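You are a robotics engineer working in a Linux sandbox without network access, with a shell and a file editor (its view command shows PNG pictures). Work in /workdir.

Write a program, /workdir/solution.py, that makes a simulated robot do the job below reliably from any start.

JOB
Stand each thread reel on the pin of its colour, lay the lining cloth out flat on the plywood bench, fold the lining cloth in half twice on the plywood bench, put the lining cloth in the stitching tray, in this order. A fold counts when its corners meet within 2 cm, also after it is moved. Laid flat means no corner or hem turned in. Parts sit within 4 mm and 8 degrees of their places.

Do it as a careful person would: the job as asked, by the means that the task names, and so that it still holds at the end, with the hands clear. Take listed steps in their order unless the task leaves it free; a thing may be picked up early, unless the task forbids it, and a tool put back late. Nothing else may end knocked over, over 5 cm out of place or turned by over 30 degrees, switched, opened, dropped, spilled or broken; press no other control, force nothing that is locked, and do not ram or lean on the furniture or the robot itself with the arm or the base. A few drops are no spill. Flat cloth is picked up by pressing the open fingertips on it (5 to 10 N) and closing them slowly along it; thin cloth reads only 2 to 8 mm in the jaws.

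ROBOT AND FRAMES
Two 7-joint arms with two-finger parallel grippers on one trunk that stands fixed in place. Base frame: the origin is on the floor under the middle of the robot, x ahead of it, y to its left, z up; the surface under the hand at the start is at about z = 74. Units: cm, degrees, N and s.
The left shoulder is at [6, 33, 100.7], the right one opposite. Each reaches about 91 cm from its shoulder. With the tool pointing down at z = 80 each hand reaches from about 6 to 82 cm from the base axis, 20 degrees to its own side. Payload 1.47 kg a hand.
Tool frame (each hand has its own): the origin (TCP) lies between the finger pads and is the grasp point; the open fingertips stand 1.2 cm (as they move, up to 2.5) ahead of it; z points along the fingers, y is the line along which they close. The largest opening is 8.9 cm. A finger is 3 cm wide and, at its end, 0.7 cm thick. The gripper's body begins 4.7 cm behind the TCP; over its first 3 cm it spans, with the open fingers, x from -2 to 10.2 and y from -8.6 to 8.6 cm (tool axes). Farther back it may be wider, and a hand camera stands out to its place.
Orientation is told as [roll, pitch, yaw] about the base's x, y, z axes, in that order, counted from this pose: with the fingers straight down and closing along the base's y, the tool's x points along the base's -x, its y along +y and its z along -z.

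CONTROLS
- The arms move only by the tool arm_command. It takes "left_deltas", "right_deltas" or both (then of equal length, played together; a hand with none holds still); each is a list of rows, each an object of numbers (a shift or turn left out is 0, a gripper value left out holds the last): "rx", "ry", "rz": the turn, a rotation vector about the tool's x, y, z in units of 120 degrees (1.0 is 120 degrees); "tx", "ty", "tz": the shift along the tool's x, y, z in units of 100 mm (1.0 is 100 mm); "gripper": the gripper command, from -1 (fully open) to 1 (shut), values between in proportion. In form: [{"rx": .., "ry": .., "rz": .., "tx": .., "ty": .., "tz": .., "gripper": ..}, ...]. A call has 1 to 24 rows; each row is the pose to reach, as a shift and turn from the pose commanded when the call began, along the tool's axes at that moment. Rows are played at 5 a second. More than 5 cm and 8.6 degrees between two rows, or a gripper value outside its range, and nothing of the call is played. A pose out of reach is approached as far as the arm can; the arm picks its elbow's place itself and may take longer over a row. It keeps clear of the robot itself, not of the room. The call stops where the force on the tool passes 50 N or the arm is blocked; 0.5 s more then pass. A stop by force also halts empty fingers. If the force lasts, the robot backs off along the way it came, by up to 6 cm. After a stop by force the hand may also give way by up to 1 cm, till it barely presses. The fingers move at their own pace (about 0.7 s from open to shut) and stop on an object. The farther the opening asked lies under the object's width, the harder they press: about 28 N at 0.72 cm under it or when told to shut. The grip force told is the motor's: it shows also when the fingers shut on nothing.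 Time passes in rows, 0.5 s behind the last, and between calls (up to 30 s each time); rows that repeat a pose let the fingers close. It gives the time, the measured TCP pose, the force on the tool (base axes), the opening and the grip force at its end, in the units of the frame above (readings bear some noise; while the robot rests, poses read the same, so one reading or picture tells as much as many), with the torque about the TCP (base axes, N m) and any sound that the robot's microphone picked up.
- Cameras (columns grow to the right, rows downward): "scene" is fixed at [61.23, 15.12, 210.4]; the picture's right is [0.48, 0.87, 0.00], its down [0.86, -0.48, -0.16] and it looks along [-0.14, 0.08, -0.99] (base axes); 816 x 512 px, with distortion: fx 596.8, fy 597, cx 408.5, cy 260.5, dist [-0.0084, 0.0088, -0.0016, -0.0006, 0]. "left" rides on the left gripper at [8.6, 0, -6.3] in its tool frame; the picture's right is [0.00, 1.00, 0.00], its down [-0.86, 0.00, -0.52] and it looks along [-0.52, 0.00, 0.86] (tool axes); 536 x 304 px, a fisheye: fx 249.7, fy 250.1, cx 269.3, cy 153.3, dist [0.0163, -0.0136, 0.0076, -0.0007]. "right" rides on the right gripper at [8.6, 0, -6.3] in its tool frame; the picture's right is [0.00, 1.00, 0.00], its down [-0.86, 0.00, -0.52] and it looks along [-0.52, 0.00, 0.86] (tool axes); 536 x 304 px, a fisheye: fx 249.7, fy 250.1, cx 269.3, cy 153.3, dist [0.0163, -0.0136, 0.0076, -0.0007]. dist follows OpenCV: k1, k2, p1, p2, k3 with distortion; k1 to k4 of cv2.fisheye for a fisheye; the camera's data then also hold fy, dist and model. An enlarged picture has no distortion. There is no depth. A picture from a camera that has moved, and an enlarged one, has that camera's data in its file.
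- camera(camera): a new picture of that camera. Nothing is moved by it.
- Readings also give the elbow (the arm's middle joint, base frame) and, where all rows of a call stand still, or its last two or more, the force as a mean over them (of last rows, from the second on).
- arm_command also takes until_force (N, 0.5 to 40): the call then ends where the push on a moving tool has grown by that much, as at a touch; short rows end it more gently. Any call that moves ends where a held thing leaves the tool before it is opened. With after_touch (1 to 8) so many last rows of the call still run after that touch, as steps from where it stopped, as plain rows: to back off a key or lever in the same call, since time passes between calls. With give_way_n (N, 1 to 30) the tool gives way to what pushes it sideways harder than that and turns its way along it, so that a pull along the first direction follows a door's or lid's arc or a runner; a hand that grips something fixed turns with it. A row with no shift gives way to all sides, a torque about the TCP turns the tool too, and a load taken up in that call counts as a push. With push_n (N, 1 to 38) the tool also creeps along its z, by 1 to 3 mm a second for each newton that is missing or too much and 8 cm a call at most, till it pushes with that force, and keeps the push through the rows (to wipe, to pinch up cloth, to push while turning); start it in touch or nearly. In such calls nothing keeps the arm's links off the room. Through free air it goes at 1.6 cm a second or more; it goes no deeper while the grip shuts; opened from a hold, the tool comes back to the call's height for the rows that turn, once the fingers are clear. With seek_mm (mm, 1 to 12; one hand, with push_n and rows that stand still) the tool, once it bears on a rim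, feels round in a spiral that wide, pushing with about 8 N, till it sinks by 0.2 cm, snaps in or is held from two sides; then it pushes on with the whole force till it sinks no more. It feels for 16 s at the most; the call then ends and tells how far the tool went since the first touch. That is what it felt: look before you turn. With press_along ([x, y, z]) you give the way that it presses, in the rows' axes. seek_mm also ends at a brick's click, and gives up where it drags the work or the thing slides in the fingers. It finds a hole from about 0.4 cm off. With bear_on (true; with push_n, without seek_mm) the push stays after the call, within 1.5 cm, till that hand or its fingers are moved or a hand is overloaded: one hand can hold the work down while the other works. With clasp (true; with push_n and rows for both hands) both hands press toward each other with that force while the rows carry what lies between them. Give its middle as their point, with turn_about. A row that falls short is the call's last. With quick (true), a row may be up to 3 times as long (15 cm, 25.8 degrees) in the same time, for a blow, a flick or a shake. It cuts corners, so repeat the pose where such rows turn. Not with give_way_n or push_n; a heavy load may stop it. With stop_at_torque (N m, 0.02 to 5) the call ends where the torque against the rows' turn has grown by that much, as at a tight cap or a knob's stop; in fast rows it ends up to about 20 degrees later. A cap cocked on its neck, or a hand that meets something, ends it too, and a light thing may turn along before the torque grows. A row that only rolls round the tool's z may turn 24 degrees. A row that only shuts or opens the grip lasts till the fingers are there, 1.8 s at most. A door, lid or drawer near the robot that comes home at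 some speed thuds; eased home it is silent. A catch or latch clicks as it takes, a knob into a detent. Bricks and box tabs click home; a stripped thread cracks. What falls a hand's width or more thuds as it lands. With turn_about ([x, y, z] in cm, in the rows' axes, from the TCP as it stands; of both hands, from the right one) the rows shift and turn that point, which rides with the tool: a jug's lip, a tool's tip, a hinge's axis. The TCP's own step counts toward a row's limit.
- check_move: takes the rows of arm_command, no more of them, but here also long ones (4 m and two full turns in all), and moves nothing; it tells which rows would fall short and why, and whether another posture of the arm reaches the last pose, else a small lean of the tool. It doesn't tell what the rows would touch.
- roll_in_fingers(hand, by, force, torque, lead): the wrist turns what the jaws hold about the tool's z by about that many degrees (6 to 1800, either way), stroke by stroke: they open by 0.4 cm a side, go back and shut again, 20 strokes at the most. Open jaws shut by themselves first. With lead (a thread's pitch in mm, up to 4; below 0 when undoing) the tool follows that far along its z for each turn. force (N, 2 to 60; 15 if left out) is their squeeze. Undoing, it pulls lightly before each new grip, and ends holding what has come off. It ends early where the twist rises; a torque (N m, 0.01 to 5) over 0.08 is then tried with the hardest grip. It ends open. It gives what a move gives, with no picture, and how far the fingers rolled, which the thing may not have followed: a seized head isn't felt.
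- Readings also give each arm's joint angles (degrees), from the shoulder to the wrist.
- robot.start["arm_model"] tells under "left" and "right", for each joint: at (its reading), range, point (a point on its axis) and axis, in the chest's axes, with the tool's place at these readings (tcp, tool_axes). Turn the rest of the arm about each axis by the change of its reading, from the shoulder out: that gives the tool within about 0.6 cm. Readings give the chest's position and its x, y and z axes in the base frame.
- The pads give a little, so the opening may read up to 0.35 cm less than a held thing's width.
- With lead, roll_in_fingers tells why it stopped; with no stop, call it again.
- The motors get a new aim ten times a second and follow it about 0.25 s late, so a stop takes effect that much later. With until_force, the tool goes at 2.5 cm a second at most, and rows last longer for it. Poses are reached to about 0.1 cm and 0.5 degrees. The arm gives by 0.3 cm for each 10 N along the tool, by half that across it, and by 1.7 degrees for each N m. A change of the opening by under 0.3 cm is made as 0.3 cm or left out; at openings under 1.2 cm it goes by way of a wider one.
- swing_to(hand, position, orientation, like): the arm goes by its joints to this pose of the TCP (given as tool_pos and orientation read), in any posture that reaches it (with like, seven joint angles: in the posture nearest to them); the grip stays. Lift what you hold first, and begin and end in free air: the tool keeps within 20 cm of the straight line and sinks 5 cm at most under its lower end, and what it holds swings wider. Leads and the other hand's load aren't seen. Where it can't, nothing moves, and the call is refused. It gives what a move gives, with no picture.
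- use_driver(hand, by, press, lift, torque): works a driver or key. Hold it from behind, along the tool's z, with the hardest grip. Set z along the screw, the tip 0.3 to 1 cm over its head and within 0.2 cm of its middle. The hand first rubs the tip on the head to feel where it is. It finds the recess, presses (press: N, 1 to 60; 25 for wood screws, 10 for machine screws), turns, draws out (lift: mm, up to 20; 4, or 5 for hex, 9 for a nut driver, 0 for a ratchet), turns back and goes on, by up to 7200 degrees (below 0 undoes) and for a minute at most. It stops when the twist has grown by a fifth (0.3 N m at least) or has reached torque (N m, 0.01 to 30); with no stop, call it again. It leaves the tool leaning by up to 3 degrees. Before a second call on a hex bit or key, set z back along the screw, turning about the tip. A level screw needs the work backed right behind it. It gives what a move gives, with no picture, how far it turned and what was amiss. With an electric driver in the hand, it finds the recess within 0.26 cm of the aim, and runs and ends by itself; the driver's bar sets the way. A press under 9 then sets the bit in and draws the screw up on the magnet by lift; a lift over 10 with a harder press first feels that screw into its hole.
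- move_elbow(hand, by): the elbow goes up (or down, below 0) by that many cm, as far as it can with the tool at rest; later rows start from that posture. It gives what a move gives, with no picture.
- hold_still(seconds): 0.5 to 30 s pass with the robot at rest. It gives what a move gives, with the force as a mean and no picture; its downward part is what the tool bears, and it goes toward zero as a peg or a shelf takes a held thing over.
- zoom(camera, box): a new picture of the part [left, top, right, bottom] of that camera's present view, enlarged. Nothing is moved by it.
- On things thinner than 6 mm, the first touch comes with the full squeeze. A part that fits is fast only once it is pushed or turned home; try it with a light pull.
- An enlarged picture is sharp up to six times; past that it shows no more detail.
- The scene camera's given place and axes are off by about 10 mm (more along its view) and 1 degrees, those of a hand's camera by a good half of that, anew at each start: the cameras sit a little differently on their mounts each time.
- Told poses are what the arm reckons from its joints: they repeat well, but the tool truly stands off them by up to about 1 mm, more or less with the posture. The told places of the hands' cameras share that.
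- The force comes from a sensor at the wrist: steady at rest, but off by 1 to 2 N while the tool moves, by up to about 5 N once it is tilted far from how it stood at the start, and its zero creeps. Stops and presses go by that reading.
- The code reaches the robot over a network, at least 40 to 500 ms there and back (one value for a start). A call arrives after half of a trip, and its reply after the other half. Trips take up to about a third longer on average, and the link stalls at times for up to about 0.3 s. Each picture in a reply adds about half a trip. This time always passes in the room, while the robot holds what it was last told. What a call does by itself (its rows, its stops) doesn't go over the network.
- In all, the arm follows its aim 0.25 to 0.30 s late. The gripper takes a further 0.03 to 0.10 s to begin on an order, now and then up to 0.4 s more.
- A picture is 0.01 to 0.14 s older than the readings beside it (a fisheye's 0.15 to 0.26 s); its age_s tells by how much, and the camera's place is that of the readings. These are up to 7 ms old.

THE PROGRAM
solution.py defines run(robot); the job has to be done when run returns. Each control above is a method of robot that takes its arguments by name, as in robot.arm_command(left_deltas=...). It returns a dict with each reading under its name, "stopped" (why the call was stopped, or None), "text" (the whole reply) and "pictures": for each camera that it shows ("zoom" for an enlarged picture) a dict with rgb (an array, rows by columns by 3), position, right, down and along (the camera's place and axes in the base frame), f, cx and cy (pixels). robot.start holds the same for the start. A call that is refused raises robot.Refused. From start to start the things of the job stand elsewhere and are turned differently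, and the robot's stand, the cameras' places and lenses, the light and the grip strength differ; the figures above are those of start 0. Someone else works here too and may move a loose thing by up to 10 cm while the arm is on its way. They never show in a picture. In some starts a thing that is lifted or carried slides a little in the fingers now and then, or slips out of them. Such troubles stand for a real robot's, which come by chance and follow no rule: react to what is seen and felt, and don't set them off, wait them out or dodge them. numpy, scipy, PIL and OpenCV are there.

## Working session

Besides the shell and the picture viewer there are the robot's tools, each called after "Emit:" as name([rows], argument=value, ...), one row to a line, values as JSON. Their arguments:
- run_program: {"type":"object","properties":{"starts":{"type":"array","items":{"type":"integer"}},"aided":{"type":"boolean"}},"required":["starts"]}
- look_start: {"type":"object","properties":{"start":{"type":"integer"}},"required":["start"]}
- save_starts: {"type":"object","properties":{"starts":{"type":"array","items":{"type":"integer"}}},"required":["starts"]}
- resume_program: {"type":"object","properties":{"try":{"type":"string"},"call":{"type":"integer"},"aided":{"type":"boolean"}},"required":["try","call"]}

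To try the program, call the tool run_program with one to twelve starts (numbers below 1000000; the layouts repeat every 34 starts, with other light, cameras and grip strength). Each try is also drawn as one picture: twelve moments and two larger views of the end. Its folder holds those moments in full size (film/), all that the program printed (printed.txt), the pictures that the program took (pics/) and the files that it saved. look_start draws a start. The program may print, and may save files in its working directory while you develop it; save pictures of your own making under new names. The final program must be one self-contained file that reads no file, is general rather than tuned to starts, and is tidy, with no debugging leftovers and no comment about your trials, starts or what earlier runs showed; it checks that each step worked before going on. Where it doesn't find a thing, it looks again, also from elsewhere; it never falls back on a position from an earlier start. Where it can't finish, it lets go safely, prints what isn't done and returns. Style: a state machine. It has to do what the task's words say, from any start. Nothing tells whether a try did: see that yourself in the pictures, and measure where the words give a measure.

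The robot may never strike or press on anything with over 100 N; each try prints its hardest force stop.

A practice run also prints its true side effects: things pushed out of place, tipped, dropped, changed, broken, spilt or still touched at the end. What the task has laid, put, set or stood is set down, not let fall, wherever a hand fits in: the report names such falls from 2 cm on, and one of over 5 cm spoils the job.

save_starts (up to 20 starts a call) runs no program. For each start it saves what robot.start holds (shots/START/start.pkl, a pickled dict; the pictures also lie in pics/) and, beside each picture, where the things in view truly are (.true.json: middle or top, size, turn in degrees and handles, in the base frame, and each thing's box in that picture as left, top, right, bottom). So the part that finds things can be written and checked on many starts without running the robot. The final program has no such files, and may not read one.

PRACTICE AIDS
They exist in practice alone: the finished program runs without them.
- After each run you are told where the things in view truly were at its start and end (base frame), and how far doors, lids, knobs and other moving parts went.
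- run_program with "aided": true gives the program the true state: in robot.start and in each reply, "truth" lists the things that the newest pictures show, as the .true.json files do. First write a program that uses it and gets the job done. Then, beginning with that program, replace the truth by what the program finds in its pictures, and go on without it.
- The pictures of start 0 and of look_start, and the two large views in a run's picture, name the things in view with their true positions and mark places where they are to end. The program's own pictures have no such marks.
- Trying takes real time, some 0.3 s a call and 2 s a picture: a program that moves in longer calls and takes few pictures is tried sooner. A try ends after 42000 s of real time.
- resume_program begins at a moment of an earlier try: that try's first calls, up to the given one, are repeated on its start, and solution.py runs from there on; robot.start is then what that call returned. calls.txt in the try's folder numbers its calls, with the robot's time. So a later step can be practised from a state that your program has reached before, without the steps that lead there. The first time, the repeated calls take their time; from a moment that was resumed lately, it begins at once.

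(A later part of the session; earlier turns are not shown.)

```bash
cd /workdir && sed -n 1,520p src/h_cloth.py
```

```text
# ---------------------------------------------------------------- states: the cloth

PINCH_OPENING, CORNER_INSET, FINGER_THICKNESS = 5.5, 2.0, 0.7
SCOOP_DEPTH, SCOOP_CANT, OVERHANG = 4.0, 20.0, 1.4
ARM_GIVE = 0.04  # cm for each newton
TOUCH = 15.0  # N, ends a move that meets something unforeseen
TWO_LAYERS = 0.33  # the least opening of fingers that hold a ridge of two layers
FOUR_LAYERS = (0.27, 0.8)  # the opening of fingers that hold four layers by their faces
CLOTH_AREA = CLOTH_SIDES[0] * CLOTH_SIDES[1]
PATS = ((3.6, 3.6), (1.3, 4.2), (4.2, 1.3), (2.4, 2.4), (1.3, 1.3))  # from the two hems of a corner
P = dict(drags=(4.0, 5.0), stagger=0.5, depth=4.0, height=2.5, slack=0.8, gates=(0.9, 1.3, 1.3, 2.0),
         odepth=4.4, oforce=20.0, ostep=0.17, oshort=0.5, olean=30.0, owipe=6.0, wipe=0.75, strokes=0, dent=0.3, slant=1.7, tilts=(32.0, 18.0), grip=6.5, pressed=1.4, ease=0.4, leans=(15.0, 0.0, -20.0), flips=(0.0, 180.0, -180.0))


@dataclass(frozen=True)
class Pinch:
    """Both fingers pressed on the cloth, to meet at a spot. They move evenly, or one is the anchor
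    on the spot, higher by a step, while the other sweeps toward it."""
    spot: np.ndarray
    sweep: np.ndarray
    opening: float
    force: float = 10.0
    anchored: bool = False
    step: float = 0.0
    most_tilt: float = 42.0

    def pose(self, turn, opening, z):
        cant = math.degrees(math.asin(self.step / (max(opening, 2.0) + 2 * FINGER_THICKNESS)))
        return turn.leaning(cant * self.sweep).touching(at(self.spot - self.anchored * opening / 2 * self.sweep, z), opening)

    def closing(self, turn, z):
        """The poses and openings by which the fingers shut at a height and ease off."""
        openings = (self.opening, *np.linspace(self.opening, 0.5, round(3.0 + 1.4 * self.opening)))
        steps = [(opening, z) for opening in openings] + [(0.0, BENCH_Z + 0.2)] * 4
        return [(self.pose(turn, *step), step[0]) for step in steps]


class Scoop(Pinch):
    """The pinch for a side that overhangs the bench. The anchor holds it down; the other finger
    begins below it and turns it up, so that the pads take all its layers by their faces."""

    def pose(self, turn, opening, z, cant=SCOOP_CANT):
        pose = turn.leaning(cant * self.sweep)
        x, y, ahead = pose.axes.T
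        anchor = at(self.spot, BENCH_Z + 1.5 * abs(x[2])) + (z - BENCH_Z) * ahead / ahead[2]
        return pose.to(anchor - opening / 2 * y * np.sign(y[:2] @ self.sweep) - tip_ahead(opening) * ahead)

    def closing(self, turn, z):
        touch = self.opening - 1.1
        marks = [(self.opening, z, SCOOP_CANT), (touch, z, SCOOP_CANT), (touch, z, 0.0), (P["pressed"], z, 0.0)]
        steps = [(self.pose(turn, *step), step[0]) for a, b in zip(marks, marks[1:]) for step in np.linspace(a, b, 5)]
        eased = self.pose(turn, P["pressed"], BENCH_Z + P["ease"], 0.0)
        return steps + [(eased, opening) for opening in (P["pressed"], 2.2, 2.2, 1.6, 1.0, 0.4, 0.0, 0.0, 0.0)]


def side_of(corners, k):
    """The middle of a side of a figure, and the way inward from it."""
    return side_middles(corners)[k], across(unit(corners[(k + 1) % 4] - corners[k]))


def near_side(corners):
    """The same for the side that faces the robot, and the figure's size across it."""
    middles = side_middles(corners)
    k = int(np.argmin(middles[:, 0]))
    return *side_of(corners, k), length(middles[k - 2] - middles[k])


def side_middles(corners):
    return (corners + np.roll(corners, -1, 0)) / 2


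def rectangle(low, high):
    return np.array([low, (high[0], low[1]), high, (low[0], high[1])], float)


def filling(low, high):
    """Points all over a rectangle."""
    return np.stack(np.meshgrid(*np.linspace(low, high, 15).T), -1).reshape(-1, 2)


def trail(hang, first, last):
    """Runs and heights by which a hanging cloth is begun to be laid down: it is dragged when its
    hem first touches, so that this trails, and again at last."""
    touch = hang + first + last
    return [(touch + 1.5, hang + 1.5), (touch - 1.5, hang - 1.5), (touch - 1.5 - first, hang - 3.5)]


def drape(hang, edge):
    """The same for a cloth that is let down beyond the bench's edge and drawn up over it."""
    return [(edge + 2.5, hang + 2.0), (edge + 2.5, hang - 5.5), (edge - 0.45 * hang, 0.58 * hang)]


def distinct(frames, costs, count):
    """The numbers of the cheapest frames that differ from each other."""
    best = []
    for k in np.argsort(costs)[:600]:
        if len(best) < count and all(length(frames[k].centre - frames[b].centre) + abs(frames[k].yaw - frames[b].yaw) / 4 > 3.2 for b in best):
            best.append(k)
    return best


def legs(routes, first, last=None):
    """The key poses of routes, as legs for all their hands."""
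    return [{route.hand: route.keys[k] for route in routes} for k in range(len(routes[0].keys))[first:last]]


def sliding(shift):
    """The way on from a pinch for open fingers that slide along the bench."""
    def onward(hand, pinch, turn):
        end = pinch.pose(turn, pinch.opening, BENCH_Z).shifted(shift)
        yield 0.0, [end, end.at_height(TRAVEL_Z)]

    return onward


def patting(pats):
    """The same for fingers that touch down at several spots."""
    def onward(hand, _, turn):
        poses = [pat.pose(turn, 0.0, BENCH_Z) for pat in pats]
        yield 0.0, [*poses, poses[-1].at_height(TRAVEL_Z)]

    return onward


def cheapest(plans):
    return min(filter(None, plans), key=total_price, default=[])


class ClothStates:
    """The states that lay the cloth out, fold it and put it in the tray."""

    def begin_cloth(self):
        self.place.heap = []
        self.fallback = self.recover_cloth
        return self.look_at_cloth

    def look_at_cloth(self):
        """Tells from the cloth's outline how far the job has come, and so what is next."""
        self.cloth = self.place.cloth_outline()
        if self.overhangs():
            return self.draw_back
        turned_back = self.folds == 2 and self.cloth.turned_back()
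        if turned_back and self.misfit(2) < 3.5 and self.tries["strokes"] < P["strokes"]:
            return self.stroke_flat
        if self.touch_up and self.misfit(self.folds) < 2.0:
            state, self.touch_up = self.touch_up, None
            return state
        stored = self.folds == 2 and self.place.in_tray(self.cloth.rim)
        folds = min(range(self.folds + 1), key=self.misfit)
        on_bench = folds or self.place.bare(self.cloth.rim).min() > -1.0 - self.tries["stuck"]
        if turned_back or not on_bench or self.misfit(folds) > P["gates"][folds + stored]:
            return self.lift_cloth
        self.folds, self.cloth_steps, self.lifted_area = folds, folds + 1 + stored, 0.0
        return (self.fold_once, self.fold_again, self.push_to_edge, None)[folds + stored]

    def overhangs(self):
        """Whether the cloth lies spread, with a hem at the bench's front edge."""
        at_edge = (self.cloth.rim[:, 0] < self.place.corner[0] + 1.5).sum() * self.cloth.STEP
        self.tries["draws"] = self.tries["draws"] + 1 if at_edge > 8.0 and self.cloth.area > 0.7 * CLOTH_AREA else 0
        return 0 < self.tries["draws"] < 3

    def misfit(self, folds):
        """How far the outline is from that of a cloth that lies flat or is neatly folded so often."""
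        shapes = [np.tile(np.divide(CLOTH_SIDES, parts), 2) for parts in itertools.product((1, 2), (1, 2)) if np.prod(parts) == 2 ** folds]
        off = min(np.abs(np.roll(self.cloth.sides, k) - shape).max() for shape in shapes for k in (0, 1))
        return max(off, self.cloth.unevenness)

    # Taking hold of it and letting go.

    def cloth_routes(self, options, opening=PINCH_OPENING, **how):
        if not all(options.values()):
            return []
        if len(options) == 1:
            how["other"] = self.place.parking(OTHER[next(iter(options))]).postures
        return self.body.routes_together(options, opening, self.place.blocks(), **how)

    def pinch_options(self, hand, pinches, outboard, onward):
        """The ways to take one of some pinches and go on, best with the camera outboard; onward
        yields costs and further poses for the hand, a pinch and a turn of the tool."""
        grips = []
        tilts = [tilt for tilt in (0, 7, -7, 16, -16, 28, -28, 42, -42) if abs(tilt) <= pinches[0].most_tilt]
        for (rank, pinch), side, tilt in itertools.product(enumerate(pinches), (90, -90), tilts):
            heading = bearing(pinch.sweep) + side
            turn = self.body.arm[hand].unwound(Pose.tilted(at(pinch.spot, BENCH_Z), heading, tilt))
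            grip = pinch.pose(turn, pinch.opening, BENCH_Z)
            grips.append((abs(tilt) + 40 * rank + 10 * (way(heading) @ outboard < 0), [grip.at_height(TRAVEL_Z), grip], (pinch, turn)))
        clear = [route.keys for route in self.body.routes(hand, grips, pinches[0].opening, self.place.blocks()) if route.room > 0]
        grips = sorted((grip for grip in grips if any(grip[1] is keys for keys in clear)), key=lambda grip: grip[0])
        return [(cost + more, keys + poses, note) for cost, keys, note in grips[:9] for more, poses in onward(hand, *note)]

    def either_hand(self, pinch, onward, opening=None):
        """The best route for one hand to take a pinch and go on, perhaps with another opening."""
        return cheapest(self.cloth_routes({hand: self.pinch_options(hand, [pinch], way(0.0), onward)}, opening or pinch.opening) for hand in HANDS)

    def press(self, grips, openings):
        """Puts the fingers down on the cloth. grips: for each hand a pinch and the turn of the
        tool. Returns the poses last aimed at, and the height to which each hand has to go for its force."""
        body = self.body

        def poses(heights):
            return {hand: pinch.pose(turn, openings[hand], heights[hand]) for hand, (pinch, turn) in grips.items()}

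        if any(body.pose(hand).tips[2] > BENCH_Z + 3.0 for hand in grips):
            body.move({**poses(dict.fromkeys(grips, BENCH_Z + 1.8)), "open": openings}, until_force=TOUCH)
        free, heights = {hand: body.force(hand)[2] for hand in grips}, dict.fromkeys(grips, BENCH_Z - 0.1)
        body.move(poses(heights), speed=4.0)
        for again in (True, False):
            aims, pushes = poses(heights), {hand: body.force(hand)[2] - free[hand] for hand in grips}
            heights = {hand: heights[hand] - ARM_GIVE * max(pinch.force - pushes[hand], -10.0) for hand, (pinch, _) in grips.items()}
            if not again or all(pushes[hand] > pinch.force / 2 for hand, (pinch, _) in grips.items()):
                return aims, heights
            body.check(body.play({hand: [(pose, None)] for hand, pose in poses(heights).items()}, aims))

    def pinch(self, grips):
        """Presses the open fingers on the cloth, shuts them along the bench and eases off."""
        aims, heights = self.press(grips, {hand: pinch.opening for hand, (pinch, _) in grips.items()})
        self.holding = {**self.holding, **grips}
        reply = self.body.play({hand: pinch.closing(turn, heights[hand]) for hand, (pinch, turn) in grips.items()}, aims)
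        if reply["stopped"]:
            self.body.move({hand: self.body.pose(hand).raised(0.4) for hand in grips}, {"open": dict.fromkeys(grips, 0.0), "wait": 0.8})
        self.note_holds()

    def note_holds(self):
        self.holding = {hand: grip for hand, grip in self.holding.items() if self.body.opening(hand) > 0.05}

    def approach(self, routes):
        """Goes to the beginning of routes and on down toward the cloth."""
        for hand in set(HANDS) - {route.hand for route in routes}:
            self.place.park(hand)
        for route in sorted(routes, key=lambda route: -route.keys[0].pos[0]):
            self.place.go(route)
        self.body.move({**{route.hand: route.keys[1].raised(7.0) for route in routes},
                        "open": {route.hand: route.note[0].opening for route in routes}})

    def take(self, routes):
        """Pinches the cloth at the beginning of routes. Returns whether all hands hold it."""
        self.approach(routes)
        self.pinch({route.hand: route.note for route in routes})
        return len(self.holding) == len(routes)

    def spread(self, grips):
        """Presses the shut fingers down and opens them along the bench, which draws flat what they held."""
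        aims, heights = self.press(grips, dict.fromkeys(grips, 0.0))
        tracks = {}
        for hand, (pinch, turn) in grips.items():
            z = heights[hand]
            steps = [(opening, z) for opening in (0.0, *np.linspace(1.3, pinch.opening, 9))]
            steps += [(pinch.opening, height) for height in (z, z + 1.0, *np.linspace(z + 4.0, TRAVEL_Z - 2.0, 4))]
            tracks[hand] = [(pinch.pose(turn, opening, height), opening) for opening, height in steps]
        self.holding = {}
        self.body.check(self.body.play(tracks, aims))

    def release(self, opening, down, opened, *onward):
        """Opens the fingers slowly on their way from one pose to the next, and takes them away and up."""
        self.holding = {}
        self.body.check(self.body.play({hand: [(down[hand].blend(pose, t), opening * t) for t in (*np.linspace(0.3, 1.0, 5), 1.0, 1.0)]
                                        for hand, pose in opened.items()}))
        last = (opened, *onward)[-1]
        self.body.move(*onward, {hand: pose.raised(5.0) for hand, pose in last.items()},
                       {**{hand: pose.at_height(TRAVEL_Z) for hand, pose in last.items()}, "speed": 22.0}, speed=6.0)

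    def slide(self, routes):
        self.approach(routes)
        aims, heights = self.press({route.hand: route.note for route in routes}, {route.hand: route.note[0].opening for route in routes})
        count = 2 + max(steps_needed(*route.keys[1:3], 1.2, 7.0) for route in routes)
        tracks = {route.hand: [(pose.raised(heights[route.hand] - BENCH_Z), None) for pose in between([route.keys[k] for k in (1, 1, 2, 2)], (1, count, 2))]
                  for route in routes}
        self.body.check(self.body.play(tracks, aims))
        if self.body.attempt(*legs(routes, -1))["stopped"]:
            self.body.move(*legs(routes, -1))

    def trailing(self, hand, goal, back, turn, runs, lean, opening):
        """The poses to lower a hanging cloth by runs and heights to a goal, so that it trails out behind, and to leave it."""
        *high, low, down = [at(goal + run * back, BENCH_Z + height) for run, height in runs]
        poses = [self.body.arm[hand].reaching(point, turn.heading, turn.lean) for point in high]
        turn = turn.leaning(lean * back)
        opened = turn.touching(down - at((opening / 2 - 0.75) * back, 0.0), opening)
        return poses + [turn.touching(low), turn.touching(down), opened, opened.at_height(TRAVEL_Z)]

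    def trail_down(self, routes, speed, first=2):
        """Follows routes that end by trailing, till the fingers are down."""
        *hung, touch, drag, low, down, _, _ = legs(routes, first)
< truncated lines 285-297 >
... frame in frames])
        free = place.bare(np.maximum(points, place.corner + [7.0 * (min(aheads) < 3.0), 0.0])).min(1)
        costs = (5 * np.maximum(3.0 - free, 0) - 0.3 * np.minimum(free, 7.0) + 0.3 * np.abs(points[..., 0].min(1) - 29.0)
                 + np.array([abs(frame.yaw) / 5 + abs(frame.centre[1]) / 10 for frame in frames]))
        return [frames[k] for k in distinct(frames, costs, 12)]

    def lift_routes(self, tips, top_layer, hang, backward):
        """Routes on which hands sweep up tips of the cloth, or pinch only their top layer, and hold it
        up between them over a place. Unless it may be backward, the hem that they hold ends facing the robot."""
        points = {hand: tip.point for hand, tip in tips.items()}
        middle = self.cloth.rim.mean(0)
        chords = {hand: points.get(OTHER[hand], middle) - points[hand] for hand in tips}
        width = np.clip(length(chords["left"]) - 5.0, 17.0, 30.0) if len(tips) == 2 else 0.0
        options = {}
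        for hand, tip in tips.items():
            toward = 1 if (tip.ways[0] - tip.ways[1]) @ chords[hand] > 0 else -1
            along = tip.ways[toward < 0]
            swing = wrap(-90 * SIDE[hand] - bearing(chords[hand])) + wrap(bearing(chords[hand]) - bearing(along))
            end = hang + [0.0, SIDE[hand] * width / 2]
            turned = width / 2 * unit(unit(-chords[hand]) + [0.0, SIDE[hand]])
            midway = (np.mean(list(points.values()), 0) + hang) / 2 + turned

            def onward(hand, pinch, turn, swing=swing * (width > 0), midway=midway, end=end):
                arm = self.body.arm[hand]
                for lean in (0.0, 25.0):
                    yield lean / 5, [turn.touching(at(pinch.spot, BENCH_Z + 9.0)),
                                     arm.reaching(at(midway, 102.0), turn.heading + swing / 2, lean * way(arm.outward(midway))),
                                     arm.reaching(at(end, 122.0), turn.heading + swing, lean * way(arm.outward(end)))]

            inward = toward * across(along)
            if width and way(bearing(inward) + swing)[0] < 0 and not backward:
                return []
            sweeps = [(tip.point + (CORNER_INSET + skew / 40) * along + P["depth"] * inward, way(skew) @ [inward, along]) for skew in (0.0, 40.0)]
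            pinches = [Pinch(spot + 0.5 * along, sweep, 5.0) if top_layer else Pinch(spot, sweep, P["depth"] + 1.5, anchored=True) for spot, sweep in sweeps]
            options[hand] = self.pinch_options(hand, pinches, -np.add(*tip.ways), onward)
        return self.cloth_routes(options)

    def lift_choices(self, spread, stuck):
        """Yields lists of ways to take the cloth, the best first: by two tips, or else by one. A cloth
        that is spread, or has not opened further, is best taken by another side than last time."""
        cloth, laid_away = self.cloth, self.trailed[0] < 0
        if spread:
            same = cloth.area < 0.9 * CLOTH_AREA and not stuck and not laid_away
            liking = (0.6 + stuck) * np.array([same, 1.0, 2.0 * (laid_away or stuck == 2)])
        else:
            liking = {1: (0.0, 0.5, 3.0), 2: (0.0, 3.0, 0.5)}.get(stuck, (0.0, 0.0, 0.0))

        def worth(pair):
            side = (pair[0].point + pair[1].point) / 2 - cloth.rim.mean(0)
            return cloth.worth(*pair) * (1.0 + (length(side) > 4.0) * liking[np.digitize(unit(side) @ self.trailed, (-0.7, 0.7))])

        tips = [tip for tip in cloth.tips if tip.point[0] > self.place.corner[0] + 2.0] or cloth.tips
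        pairs = sorted(((a, b) for a, b in itertools.combinations(tips, 2) if length(a.point - b.point) > 17), key=worth, reverse=True)
        for pair in pairs[:8] if spread or stuck < 4 else []:
            yield [dict(zip(HANDS, pair)), dict(zip(HANDS, pair[::-1]))]
        for tip in sorted(tips, key=lambda tip: -tip.quality):
            yield [{hand: tip} for hand in HANDS]

    def lift_cloth(self):
        """Takes the cloth by what look like the ends of an edge, holds it up and stretches it. If it
        may lie double, every other try takes only the top layer."""
        body, area = self.body, self.cloth.area
        self.tries["stuck"] = 1 if self.folds else 0 if area > 1.04 * self.lifted_area else self.tries["stuck"] + 1
        self.folds, self.cloth_steps, self.lifted_area = 0, 0, area
        self.tries["pinches"] = self.tries["pushes"] = self.tries["strokes"] = 0
        spread, stuck = area > 0.8 * CLOTH_AREA, self.tries["stuck"] % 5
        hang = self.places_to_lay(CLOTH_SIDES[0])[0].place([24.0, 0.0])
        routes = next(filter(None, (cheapest(self.lift_routes(tips, stuck % 2 and not spread, hang, backward) for tips in ways)
                                    for ways in self.lift_choices(spread, stuck) for backward in (False, True))), None)
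        if not routes:
            raise Setback("no hand can take the lining cloth")
        if not self.take(routes):
            missed = {route.hand: route.note for route in routes if route.hand not in self.holding}
            body.move({hand: body.pose(hand).raised(4.0) for hand in missed})
            self.pinch({hand: (replace(pinch, spot=pinch.spot + 2.0 * unit(self.cloth.rim.mean(0) - pinch.spot)), turn)
                        for hand, (pinch, turn) in missed.items()})
        if len(self.holding) < (len(routes) if area > 0.33 * CLOTH_AREA else 1):
            raise Setback("the lining cloth is not in the fingers")
        body.move(*legs(routes, 2))
        for route in routes:
            body.raise_elbow(route.hand)
        if len(self.holding) == 2:
            spare = (np.hypot(*CLOTH_SIDES) - 6.0 - length(routes[0].keys[-1].tips - routes[1].keys[-1].tips)) / 2
            body.attempt({route.hand: route.keys[-1].shifted([0.0, SIDE[route.hand] * spare]) for route in routes}, until_force=2.5)
        return self.lay_cloth

    def lay_options(self, frame, width, away, drags):
        """For each holding hand, the ways to trail the cloth out in a frame, away from the robot or
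        toward it. Without drags it is draped over the bench's edge."""
        hem = width + 2 * CORNER_INSET
        span = CLOTH_SIDES[int(hem < np.mean(CLOTH_SIDES))]
        back, hang = frame.axes[0] * (-1 if away else 1), span - 2.3 + 4.0 * (hem < 32.0)
        options = {}
        for hand in self.holding:
            arm, here = self.body.arm[hand], self.body.pose(hand)
            goal = frame.place([span - 3.0 if away else 3.0, SIDE[hand] * width / 2])
            options[hand] = []
            runs = trail(hang, *drags) if drags else drape(hang, (self.place.corner[0] - goal[0]) / back[0])
            runs += [(4.0, P["height"] + 1.5), (0.0, P["height"])]
            for lean, aside in itertools.product((0, 14, -14, 28, -28, 42, -42, 56), (0, 20, -20)):
                turn = Pose(here.pos, here.heading + frame.yaw, tuple(lean * way(arm.outward(goal)) + aside * frame.axes[1]))
                options[hand].append((abs(lean) + abs(aside), [here, here, *self.trailing(hand, goal, back, turn, runs, 0.0, 6.0)]))
        return options

    def lay_cloth(self):
        """Lowers the hanging cloth while drawing it along, so that the side that was up stays up. One
        of two hems hangs free over the bench's front edge, where it falls open. If no way is known,
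        the arms follow the plainest as well as they can."""
        body = self.body
        self.note_holds()
        if not self.holding:
            return self.recover_cloth
        for hand in set(HANDS) - set(self.holding):
            self.place.park(hand)
        held = length(body.pose("left").tips - body.pose("right").tips) - P["slack"] if len(self.holding) == 2 else 0.0
        hem = np.clip(held + 2 * CORNER_INSET, *CLOTH_SIDES)
        backward = sum(way(bearing(pinch.sweep) + body.pose(hand).heading - turn.heading)[0] for hand, (pinch, turn) in self.holding.items()) < 0
        frames = self.places_to_lay(hem)
        widths = sorted({min(held, side + 1.0 - 2 * CORNER_INSET) for side in CLOTH_SIDES}, reverse=True)
        ways = [(frame, widths[0], backward, None if backward else (6.0, 3.0)) for ahead in ((4.0, 6.0) if backward else (-2.0, -1.0, 0.0))
                if held > 29.0 and (backward or self.lifted_area > 0.6 * CLOTH_AREA) for frame in self.places_to_lay(hem, [ahead], (-4, 0, 4))[:2]]
        ways += [(frame, width, away, drags) for width in widths for away in (backward, not backward) for frame in frames[:6]
                 for drags in ((6.0, 3.0), (4.0, 0.0))]
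        routes = next(filter(None, (self.cloth_routes(self.lay_options(*how), onward=True) for how in ways)), None)
        if not routes:
            plainest = self.lay_options(frames[0], widths[-1], False, (4.0, 0.0))
            routes = [Route(hand, options[0][1], None, 0.0, 0.0) for hand, options in plainest.items()]
        self.trail_down(routes, 16.0)
        self.holding, self.touch_up = {}, self.pat_corners
        body.move({"open": {route.hand: 6.0 for route in routes}, "wait": 0.6})
        body.move(*legs(routes, -2))
        return self.look_at_cloth

    def draw_back(self):
        """Presses on the far corners and slides the cloth back onto the bench: a hem that has hung free trails out flat."""
        corners, sides = self.cloth.corners, self.cloth.sides
        k = int(np.argmax(side_middles(corners)[:, 0]))
        along = unit(corners[k - 3] - corners[k])
        outward = -across(along)
        span = CLOTH_SIDES[int(sides[k] < np.mean(CLOTH_SIDES))]
        slide = (self.place.corner[0] + 4.0 - (corners[[k, k - 3]] - span * outward)[:, 0].min()) * unit(outward + way(0.0))

        spots = [corner + 4.5 * inward - 3.0 * outward for corner, inward in zip(corners[[k - 3, k]], (-along, along))]
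        options = {hand: self.pinch_options(hand, [Pinch(spot, sweep, 0.0, 7.0) for sweep in (along, outward)], outward, sliding(slide))
                   for hand, spot in zip(HANDS, spots)}
        routes = self.cloth_routes(options) or cheapest(
            self.either_hand(Pinch(np.mean(spots, 0) - inset * outward, along, 8.0), sliding(slide)) for inset in (0.0, 5.0))
        if not routes:
            return self.lift_cloth
        self.slide(routes)
        return self.look_at_cloth

    def pat_corners(self):
        """A pinch leaves creases that make a corner stand up; light pats with shut fingers take them out."""
        corners = self.cloth.corners
        for k in [np.argmax(corners @ (self.trailed - self.toward_fold))] if self.folds else np.argsort(corners[:, 1]):
            ways = unit(corners[[k - 1, k - 3]] - corners[k])
            pats = [Pinch(corners[k] + np.dot(inset, ways), unit(ways.sum(0)), 0.0, 7.0, most_tilt=28.0) for inset in PATS]
            for route in self.either_hand(pats[0], patting(pats)):
                hand, turn = route.hand, route.note[1]
                self.approach([route])
                aims, heights = self.press({hand: route.note}, {hand: 0.0})
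                down = [BENCH_Z + 2.0, BENCH_Z + 0.6, BENCH_Z + 0.1, heights[hand], heights[hand], BENCH_Z + 0.6, BENCH_Z + 2.0]
                track = [(pat.pose(turn, 0.0, z), None) for pat in pats for z in down]
                self.body.check(self.body.play({hand: track[4:]}, aims))
                self.body.move(*legs([route], -1))
        return self.look_at_cloth

    # Folding it.

    def middle_line(self, heading):
        """The ends of the cloth's middle line that runs some way, and half the size that it has when folded there."""
        middles, sides = side_middles(self.cloth.corners), self.cloth.sides
        k = int(np.argmin(middles @ heading))
        return middles[[k, k - 2]], np.array([length(middles[k] - middles[k - 2]) / 2, (sides[k] + sides[k - 2]) / 8])

    def places_for_fold(self, half, landing, yaws, cost):
        """The best frames for the folded cloth. A frame's x runs along the fold and its y toward the
        hems, behind which there has to be room for their landing; the way to the front edge has to be free."""
        place = self.place
        frames = [Frame(place.corner + [ahead, aside], yaw) for ahead in np.arange(12.0, 36.0, 1.0)
                  for aside in np.arange(45.0, 100.0, 2.0) for yaw in yaws]
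        shape = filling(-half - [0.0, 3.0], half + [0.0, landing])
        points = np.array([frame.place(shape) for frame in frames])
        lane = [np.minimum(points[:, ::4], place.corner + [ahead, BENCH_WIDTH]) for ahead in (4.0, 10.0, 16.0)]
        free = place.bare(np.hstack([points, *lane])).min(1)
        frames = list(itertools.compress(frames, free > -2.0))
        costs = 8 * np.maximum(2.5 - free[free > -2.0], 0) + [cost(frame) for frame in frames]
        return [frames[k] for k in distinct(frames, costs, 12)]

    def hang_routes(self, pinches, frame, half, draped):
        """Routes for both hands to take two pinches, hang the cloth up by them and lay it down in a frame."""
        middle, back, plans = np.mean([pinch.spot for pinch in pinches], 0), frame.axes[1], []
        bite = pinches[0].opening / 2
        hang, goal = 2 * half[1] - bite + 0.5, frame.centre - (half[1] - bite) * back
        for pair in (pinches, pinches[::-1]):
            lie = bearing(pair[0].spot - pair[1].spot)
            swing = wrap(frame.yaw % 180 - lie) if draped else wrap(2 * (frame.yaw - lie)) / 2
            if abs(swing) > 130.0:
                continue
            options = {}
            for hand, pinch in zip(HANDS, pair):
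                end = Frame(goal, swing).place(pinch.spot - middle)
                runs = drape(hang, (self.place.corner[0] - end[0]) / back[0]) if draped else trail(hang, *P["drags"])
                runs += [(P["drags"][1] + 3.0, 3.4), (0.0, 0.5)]
                midway = Frame((middle + goal + 12.0 * back) / 2, swing / 2).place(pinch.spot - middle)

                def onward(hand, pinch, turn, end=end, runs=runs, midway=midway, swing=swing):
                    up = [self.body.arm[hand].reaching(at(point, BENCH_Z + hang + 2.0), tool.heading, tool.lean)
                          for point, tool in ((pinch.spot, turn), (midway, turn.turned(swing / 2, turn.pos)))[:1 + (abs(swing) > 45.0)]]
                    for lean in (20.0, 10.0):
                        yield 20.0 - lean, up + self.trailing(hand, end, back, turn.turned(swing, turn.pos), runs, lean, 3.5)

                options[hand] = self.pinch_options(hand, [pinch], pinch.spot - middle, onward)
            plans.append(self.cloth_routes(options))
        return cheapest(plans)

    def fold_once(self):
        """Hung up by the ends of its middle line, the cloth falls into halves. This fold runs across
        the bench; if possible the hems are drawn up over its front edge."""
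        ends, half = self.middle_line(way(90.0))
        line = unit(ends[1] - ends[0])
        pinches = [Pinch(end + side * CORNER_INSET * line + P["stagger"] / 2 * across(line), across(line), 5.0) for end, side in zip(ends, (1, -1))]
```

```bash
cd /workdir && sed -n 283,299p src/h_cloth.py; echo ......; sed -n 520,720p src/h_cloth.py
```

```text
        """Follows routes that end by trailing, till the fingers are down."""
        *hung, touch, drag, low, down, _, _ = legs(routes, first)
        self.trailed = unit((routes[0].keys[-4].tips - routes[0].keys[-3].tips)[:2])
        self.body.move(*hung, {"wait": 1.0}, speed=1.4 * speed)
        self.body.move(touch, drag, low, speed=speed)
        self.body.move(down, until_force=TOUCH)

    # Laying it out.

    def places_to_lay(self, width, aheads=(3.0, 5.5, 8.0, 11.0, 14.0), yaws=range(-20, 21, 4)):
        """Frames for the cloth's near edge, some way ahead of the bench's, between tray and board; the best first."""
        place = self.place
        shape = filling((0.0, -width / 2), (CLOTH_SIDES[int(width < np.mean(CLOTH_SIDES))], width / 2))
        frames = [Frame(place.corner + [ahead, aside], yaw) for ahead in aheads for aside in np.arange(45.0, 95.0) for yaw in yaws]
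        points = np.array([frame.place(shape) for frame in frames])
        free = place.bare(np.maximum(points, place.corner + [7.0 * (min(aheads) < 3.0), 0.0])).min(1)
        costs = (5 * np.maximum(3.0 - free, 0) - 0.3 * np.minimum(free, 7.0) + 0.3 * np.abs(points[..., 0].min(1) - 29.0)
......

        def cost(frame):
            return length((frame.centre - [self.place.corner[0] + 12.0, 0.0]) * [1.0, 0.5]) + abs(wrap(2 * frame.yaw - 180.0)) / 4

        routes = next(filter(None, (self.hang_routes(pinches, frame, half, draped)
                                    for draped, landing, yaws in ((True, 1.0, range(74, 107, 8)), (False, 9.0, (-90, 90)))
                                    for frame in self.places_for_fold(half, landing, yaws, cost))), None)
        self.tries["pinches"] += 1
        if not routes or self.tries["pinches"] > 3:
            return self.lift_cloth
        if not self.take(routes) or max(map(self.body.opening, HANDS)) > 0.8:
            self.spread({route.hand: route.note for route in routes})
            return self.look_at_cloth
        self.folds, self.tries["pinches"] = 1, 0
        self.trail_down(routes, 10.0)
        self.release(3.5, *legs(routes, -3, -1))
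        return self.look_at_cloth

    def over_routes(self, corners, k):
        """Routes for a hand to sweep up both layers at the middle of a strip's end and lay them on its other end."""
        (end, inward), (other_end, back) = side_of(corners, k), side_of(corners, k - 2)
        pinch = Pinch(end + P["odepth"] * inward, inward, P["odepth"] + 1.5, P["oforce"], True, P["ostep"], 16.0)
        goal = other_end + (P["odepth"] - P["oshort"]) * back
        ahead = unit(goal - pinch.spot)

        def onward(hand, pinch, turn):
            up = [turn.touching(at(pinch.spot + run * ahead, BENCH_Z + z)) for run, z in ((0.5, 2.5), (8.0, 10.0))]
            turn = turn.turned(wrap(bearing(-back) - bearing(inward)), turn.pos)
            for lean, stroke in ((P["olean"], P["owipe"]), (P["olean"] / 2, P["owipe"]), (P["olean"] / 2, 3.0), (0.0, 3.0), (0.0, 0.0)):
                last = turn.leaning(-lean * ahead)
                opened = last.touching(at(goal + 0.02 * lean * ahead, BENCH_Z + 0.7), 3.0)
                away = opened.shifted(at(stroke * ahead, 0.2))
                yield 120.0 - 2 * lean - 10 * stroke, [*up, turn.touching(at(goal - 12.0 * ahead, BENCH_Z + 10.0)),
                                                 *[last.touching(at(goal - run * ahead, BENCH_Z + z)) for run, z in ((2.3, 3.5), (0.0, 0.7))],
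                                                 opened, away, away.at_height(TRAVEL_Z)]

        return self.either_hand(pinch, onward, 3.0)

    def fold_again(self):
        """One end of the strip is laid on the other. If only the top layer comes up, the other end is tried."""
        corners, sides = self.cloth.corners, self.cloth.sides
        short = int(np.argmin(sides[:2] + sides[2:]))
        plans = sorted(filter(None, (self.over_routes(corners, k) for k in (short, short + 2))), key=total_price)
        if not plans or self.tries["pinches"] > 3:
            return self.lift_cloth
        route, = routes = plans[self.tries["pinches"] % len(plans)]
        self.tries["pinches"] += 1
        if not self.take(routes) or self.body.opening(route.hand) < TWO_LAYERS:
            self.spread({route.hand: route.note})
            return self.look_at_cloth
        self.folds, self.tries["pinches"], self.toward_fold = 2, 0, -route.note[0].sweep
        self.touch_up = self.pat_corners
        up, *over, down, opened, away, _ = legs(routes, 2)
        self.body.move({**up, "speed": 6.0}, *over, speed=12.0)
        self.body.move(down, until_force=TOUCH)
        self.release(3.0, down, opened, away)
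        return self.look_at_cloth

    def stroke_flat(self):
        """Shut fingers pass lightly over what is turned back on the folded cloth and roll it out."""
        rim, flap = self.cloth.rim, self.cloth.inner_edges
        self.tries["strokes"] += 1
        outward = unit(flap.mean(0) - rim.mean(0))
        along, aside = Frame(flap.mean(0), bearing(outward)).local(rim).T
        start = flap.mean(0) + (np.percentile((flap - flap.mean(0)) @ outward, 2) - 1.5) * outward
        run = along[np.abs(aside) < 1.5].max() - (start - flap.mean(0)) @ outward
        rise = self.place.ground(start) - BENCH_Z + P["wipe"]

        def onward(hand, pinch, turn):
            for short in (-0.5, 1.5, 3.0):
                end = pinch.pose(turn, 0.0, BENCH_Z + rise).shifted((run - short) * outward)
                yield 10 * short, [end, end.at_height(TRAVEL_Z)]

        for route in self.either_hand(Pinch(start, outward, 0.0, most_tilt=28.0), onward):
            self.approach([route])
            self.body.move({route.hand: route.keys[1].raised(rise)}, until_force=TOUCH)
            self.body.move(*legs([route], 2, 3), speed=5.0)
            self.body.move(*legs([route], -1))
        return self.look_at_cloth

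    def push_routes(self, shift):
        """Routes for a hand to push the folded cloth by one end of its first fold, in line with its
        middle, with the fingers apart if there is room."""
        corners, gap = self.cloth.corners, 0.5 + self.cloth.unevenness
        k = int(np.argmin(side_middles(corners) @ self.toward_fold * np.sign(shift @ self.toward_fold)))
        side, inward = side_of(corners, k)
        slant, half = shift / (shift @ inward), self.cloth.sides[k] / 2
        in_line = (side - corners.mean(0)) @ inward * slant @ across(inward)
        for opening, sweep, front in ((8.0, across(inward), 1.5), (0.0, inward, FINGER_THICKNESS)):
            room = half - 2.0 - 0.4 * opening
            spot = side + np.clip(in_line, -room, room) * across(inward) - gap * slant - front * inward
            routes = self.either_hand(Pinch(spot, sweep, opening, 4.0, most_tilt=16.0), sliding(shift + gap * slant))
            if routes:
                break
        return routes

    # Putting it away.

    def scoop_for(self, corners, most_tilt=28.0):
        """The scoop for the folded cloth's near side, toward its loose ends, which would flip over if they hung free."""
        middle, inward, span = near_side(corners)
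        aside = -(self.cloth.area / span / 2 - P["grip"]) * np.sign(across(inward) @ self.toward_fold) * across(inward)
        opening = (SCOOP_DEPTH + 0.8) * math.cos(math.radians(SCOOP_CANT))
        return Scoop(middle + aside + SCOOP_DEPTH * inward, inward, opening, 6.0, most_tilt=most_tilt), aside, span

    def push_plans(self):
        """Yields the first and the whole shift of ways to push the folded cloth till a little of it overhangs
        the bench's front edge, the easiest first. As it would arch up if it were pushed from behind, it
        goes aslant, best by its loose ends, or zigzag."""
        cloth, place = self.cloth, self.place
        scoop, toward_ends, _ = self.scoop_for(cloth.corners)
        inward, aside = scoop.sweep, -unit(toward_ends)
        short = (scoop.spot[0] + 1.5 * abs(inward[1]) - place.corner[0] + OVERHANG) / inward[0] - SCOOP_DEPTH
        short *= short > 0.5
        enough = [side * P["slant"] * short / (1.0 - side * P["slant"] * aside[0] / inward[0]) for side in (1, -1)]
        for total in sorted({*enough, *range(-24, 25, 4)}, key=lambda by: abs(by - enough[0]) / 2 + 20 * (enough[1] < by < enough[0])):
            ahead = short + total * aside[0] / inward[0]
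            whole, run = total * aside - ahead * inward, max(P["slant"] * abs(ahead), abs(total), 1e-3)
            for turn in [total] if run < abs(total) + 1.0 else [(total + run) / 2, (total - run) / 2]:
                first = turn * aside - abs(turn) / run * ahead * inward
                lane = cloth.rim[::8, None] + [first / 2, first, (first + whole) / 2, whole]
                if place.bare(np.maximum(lane, place.corner + [1.0, 0.0])).min() > min(place.bare(cloth.rim).min(), 0.0) - 0.5:
                    yield first, whole

    def push_to_edge(self):
        """Pushes the folded cloth toward a place at the edge from which a hand can take it to the tray."""
        self.tries["pushes"] += 1
        for most_tilt, (first, whole) in itertools.product((7.0, 28.0), self.push_plans()) if self.tries["pushes"] < 9 else ():
            pushes = first.any() and self.push_routes(first + (P["dent"] if first @ self.toward_fold > 0 else 1.5) * unit(first))
            self.routes = (pushes or not first.any()) and self.routes_to_tray(self.cloth.corners + whole, most_tilt)
            if self.routes and not pushes:
                return self.put_in_tray
            if self.routes:
                self.slide(pushes)
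                return self.look_at_cloth
        return self.lift_cloth

    def tray_routes(self, scoop, aside, span, quarter):
        """Routes for a hand to lift the folded cloth, carry it to a side of the tray and draw it in over
        the rim. While it hangs it is tilted toward its longer part, which would else flop over."""
        tray, hang = self.place.tray, span - SCOOP_DEPTH + 4.0
        back, half = way(tray.yaw + 90 * quarter), TRAY_BAY_HALF[quarter % 2]
        beyond = half - SCOOP_DEPTH - min(3.0, half - span / 2)
        goal, outside = tray.place(TRAY_BAY) - beyond * back, beyond + BAY_TO_OUTSIDE[quarter]
        rim = (SEATED_TOP_Z if quarter == 1 else TRAY_RIM_Z) - BENCH_Z
        carried = hang + (2.0 if (scoop.spot - goal) @ back > outside + 3.0 else SEATED_TOP_Z - BENCH_Z)
        runs = [(outside + 3.5, carried), (outside + 3.5, hang - 1.0), (outside - 3.5, rim + 9.5), (beyond + half - 6.5, rim + 7.5), (2.5, 4.5), (0.0, 1.5)]

        def tilted(poses, shares, tilt):
            return [pose.leaning(share * tilt).touching(pose.tips) for pose, share in itertools.zip_longest(poses, shares, fillvalue=0.0)]

        def onward(hand, scoop, turn):
            shut = scoop.pose(turn, 0.0, BENCH_Z + 0.5, 0.0)
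            up = [shut, *[shut.shifted(at(run * scoop.sweep, z)) for run, z in ((1.0, 5.0), (6.0, hang - 2.0), (8.0, carried))]]
            least = wrap(2 * (bearing(back) - bearing(scoop.sweep))) / 2
            for swing, lean, tilt in itertools.product(least + np.array(P["flips"]), P["leans"], P["tilts"]):
                end = Frame(goal, swing).place(aside)
                down = self.trailing(hand, end, back, turn.turned(swing, turn.pos), runs, lean, 5.0)
                yield (abs(swing) / 20 + abs(lean - 15.0) / 4 - 2 * tilt,
                       tilted(up, (0.0, 0.3, 1.0, 1.0), tilt * unit(aside)) + tilted(down, (1.0, 1.0, 0.7, 0.3), tilt * unit(end - goal)))

        return self.either_hand(scoop, onward)

    def routes_to_tray(self, corners, most_tilt):
        """The same for a cloth that overhangs the bench, by the tray's side that is easiest to come by."""
        (scoop, aside, span), tray = self.scoop_for(corners, most_tilt), self.place.tray
        quarters = sorted(range(4), key=lambda quarter: (quarter == 1) - way(tray.yaw + 90 * quarter) @ unit(scoop.spot - tray.centre))
        return next(filter(None, (self.tray_routes(scoop, aside, span, quarter) for quarter in quarters)), None)

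    def put_in_tray(self):
        """The opening tells whether the fingers have all four layers; if not, they leave them where they were."""
        route, = routes = self.routes
        hand, (scoop, turn) = route.hand, route.note
        if self.take(routes) and self.body.opening(hand) < FOUR_LAYERS[1]:
            self.body.move(*legs(routes, 2, 4), speed=8.0)
            if self.body.opening(hand) > FOUR_LAYERS[0]:
                self.tries["strokes"] = 0
                self.trail_down(routes, 9.0, 4)
                self.release(5.0, *legs(routes, -3, -1))
                return self.look_at_cloth
            self.body.move(*legs(routes, 2, 3), speed=6.0)
        self.release(5.0, {hand: self.body.pose(hand)}, {hand: scoop.pose(turn, 5.0, BENCH_Z + 0.6, 0.0)})
        return self.look_at_cloth

    def recover_cloth(self):
        """After a setback: a hanging cloth is laid down, a low one let go; then hands up and another look."""
        body = self.body
        self.note_holds()
        self.tries["hanging"] += 1
        if any(body.pose(hand).pos[2] > TRAVEL_Z for hand in self.holding) and self.tries["hanging"] % 3:
            return self.lay_cloth
        if self.holding:
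            body.attempt({hand: body.pose(hand).at_height(BENCH_Z + 4.0) for hand in self.holding}, until_force=8)
        body.move({"open": dict.fromkeys(HANDS, PINCH_OPENING), "wait": 0.6})
        self.holding = {}
        for hand in HANDS:
            body.withdraw(hand, TRAVEL_Z, self.place.blocks())
        return self.look_at_cloth
```

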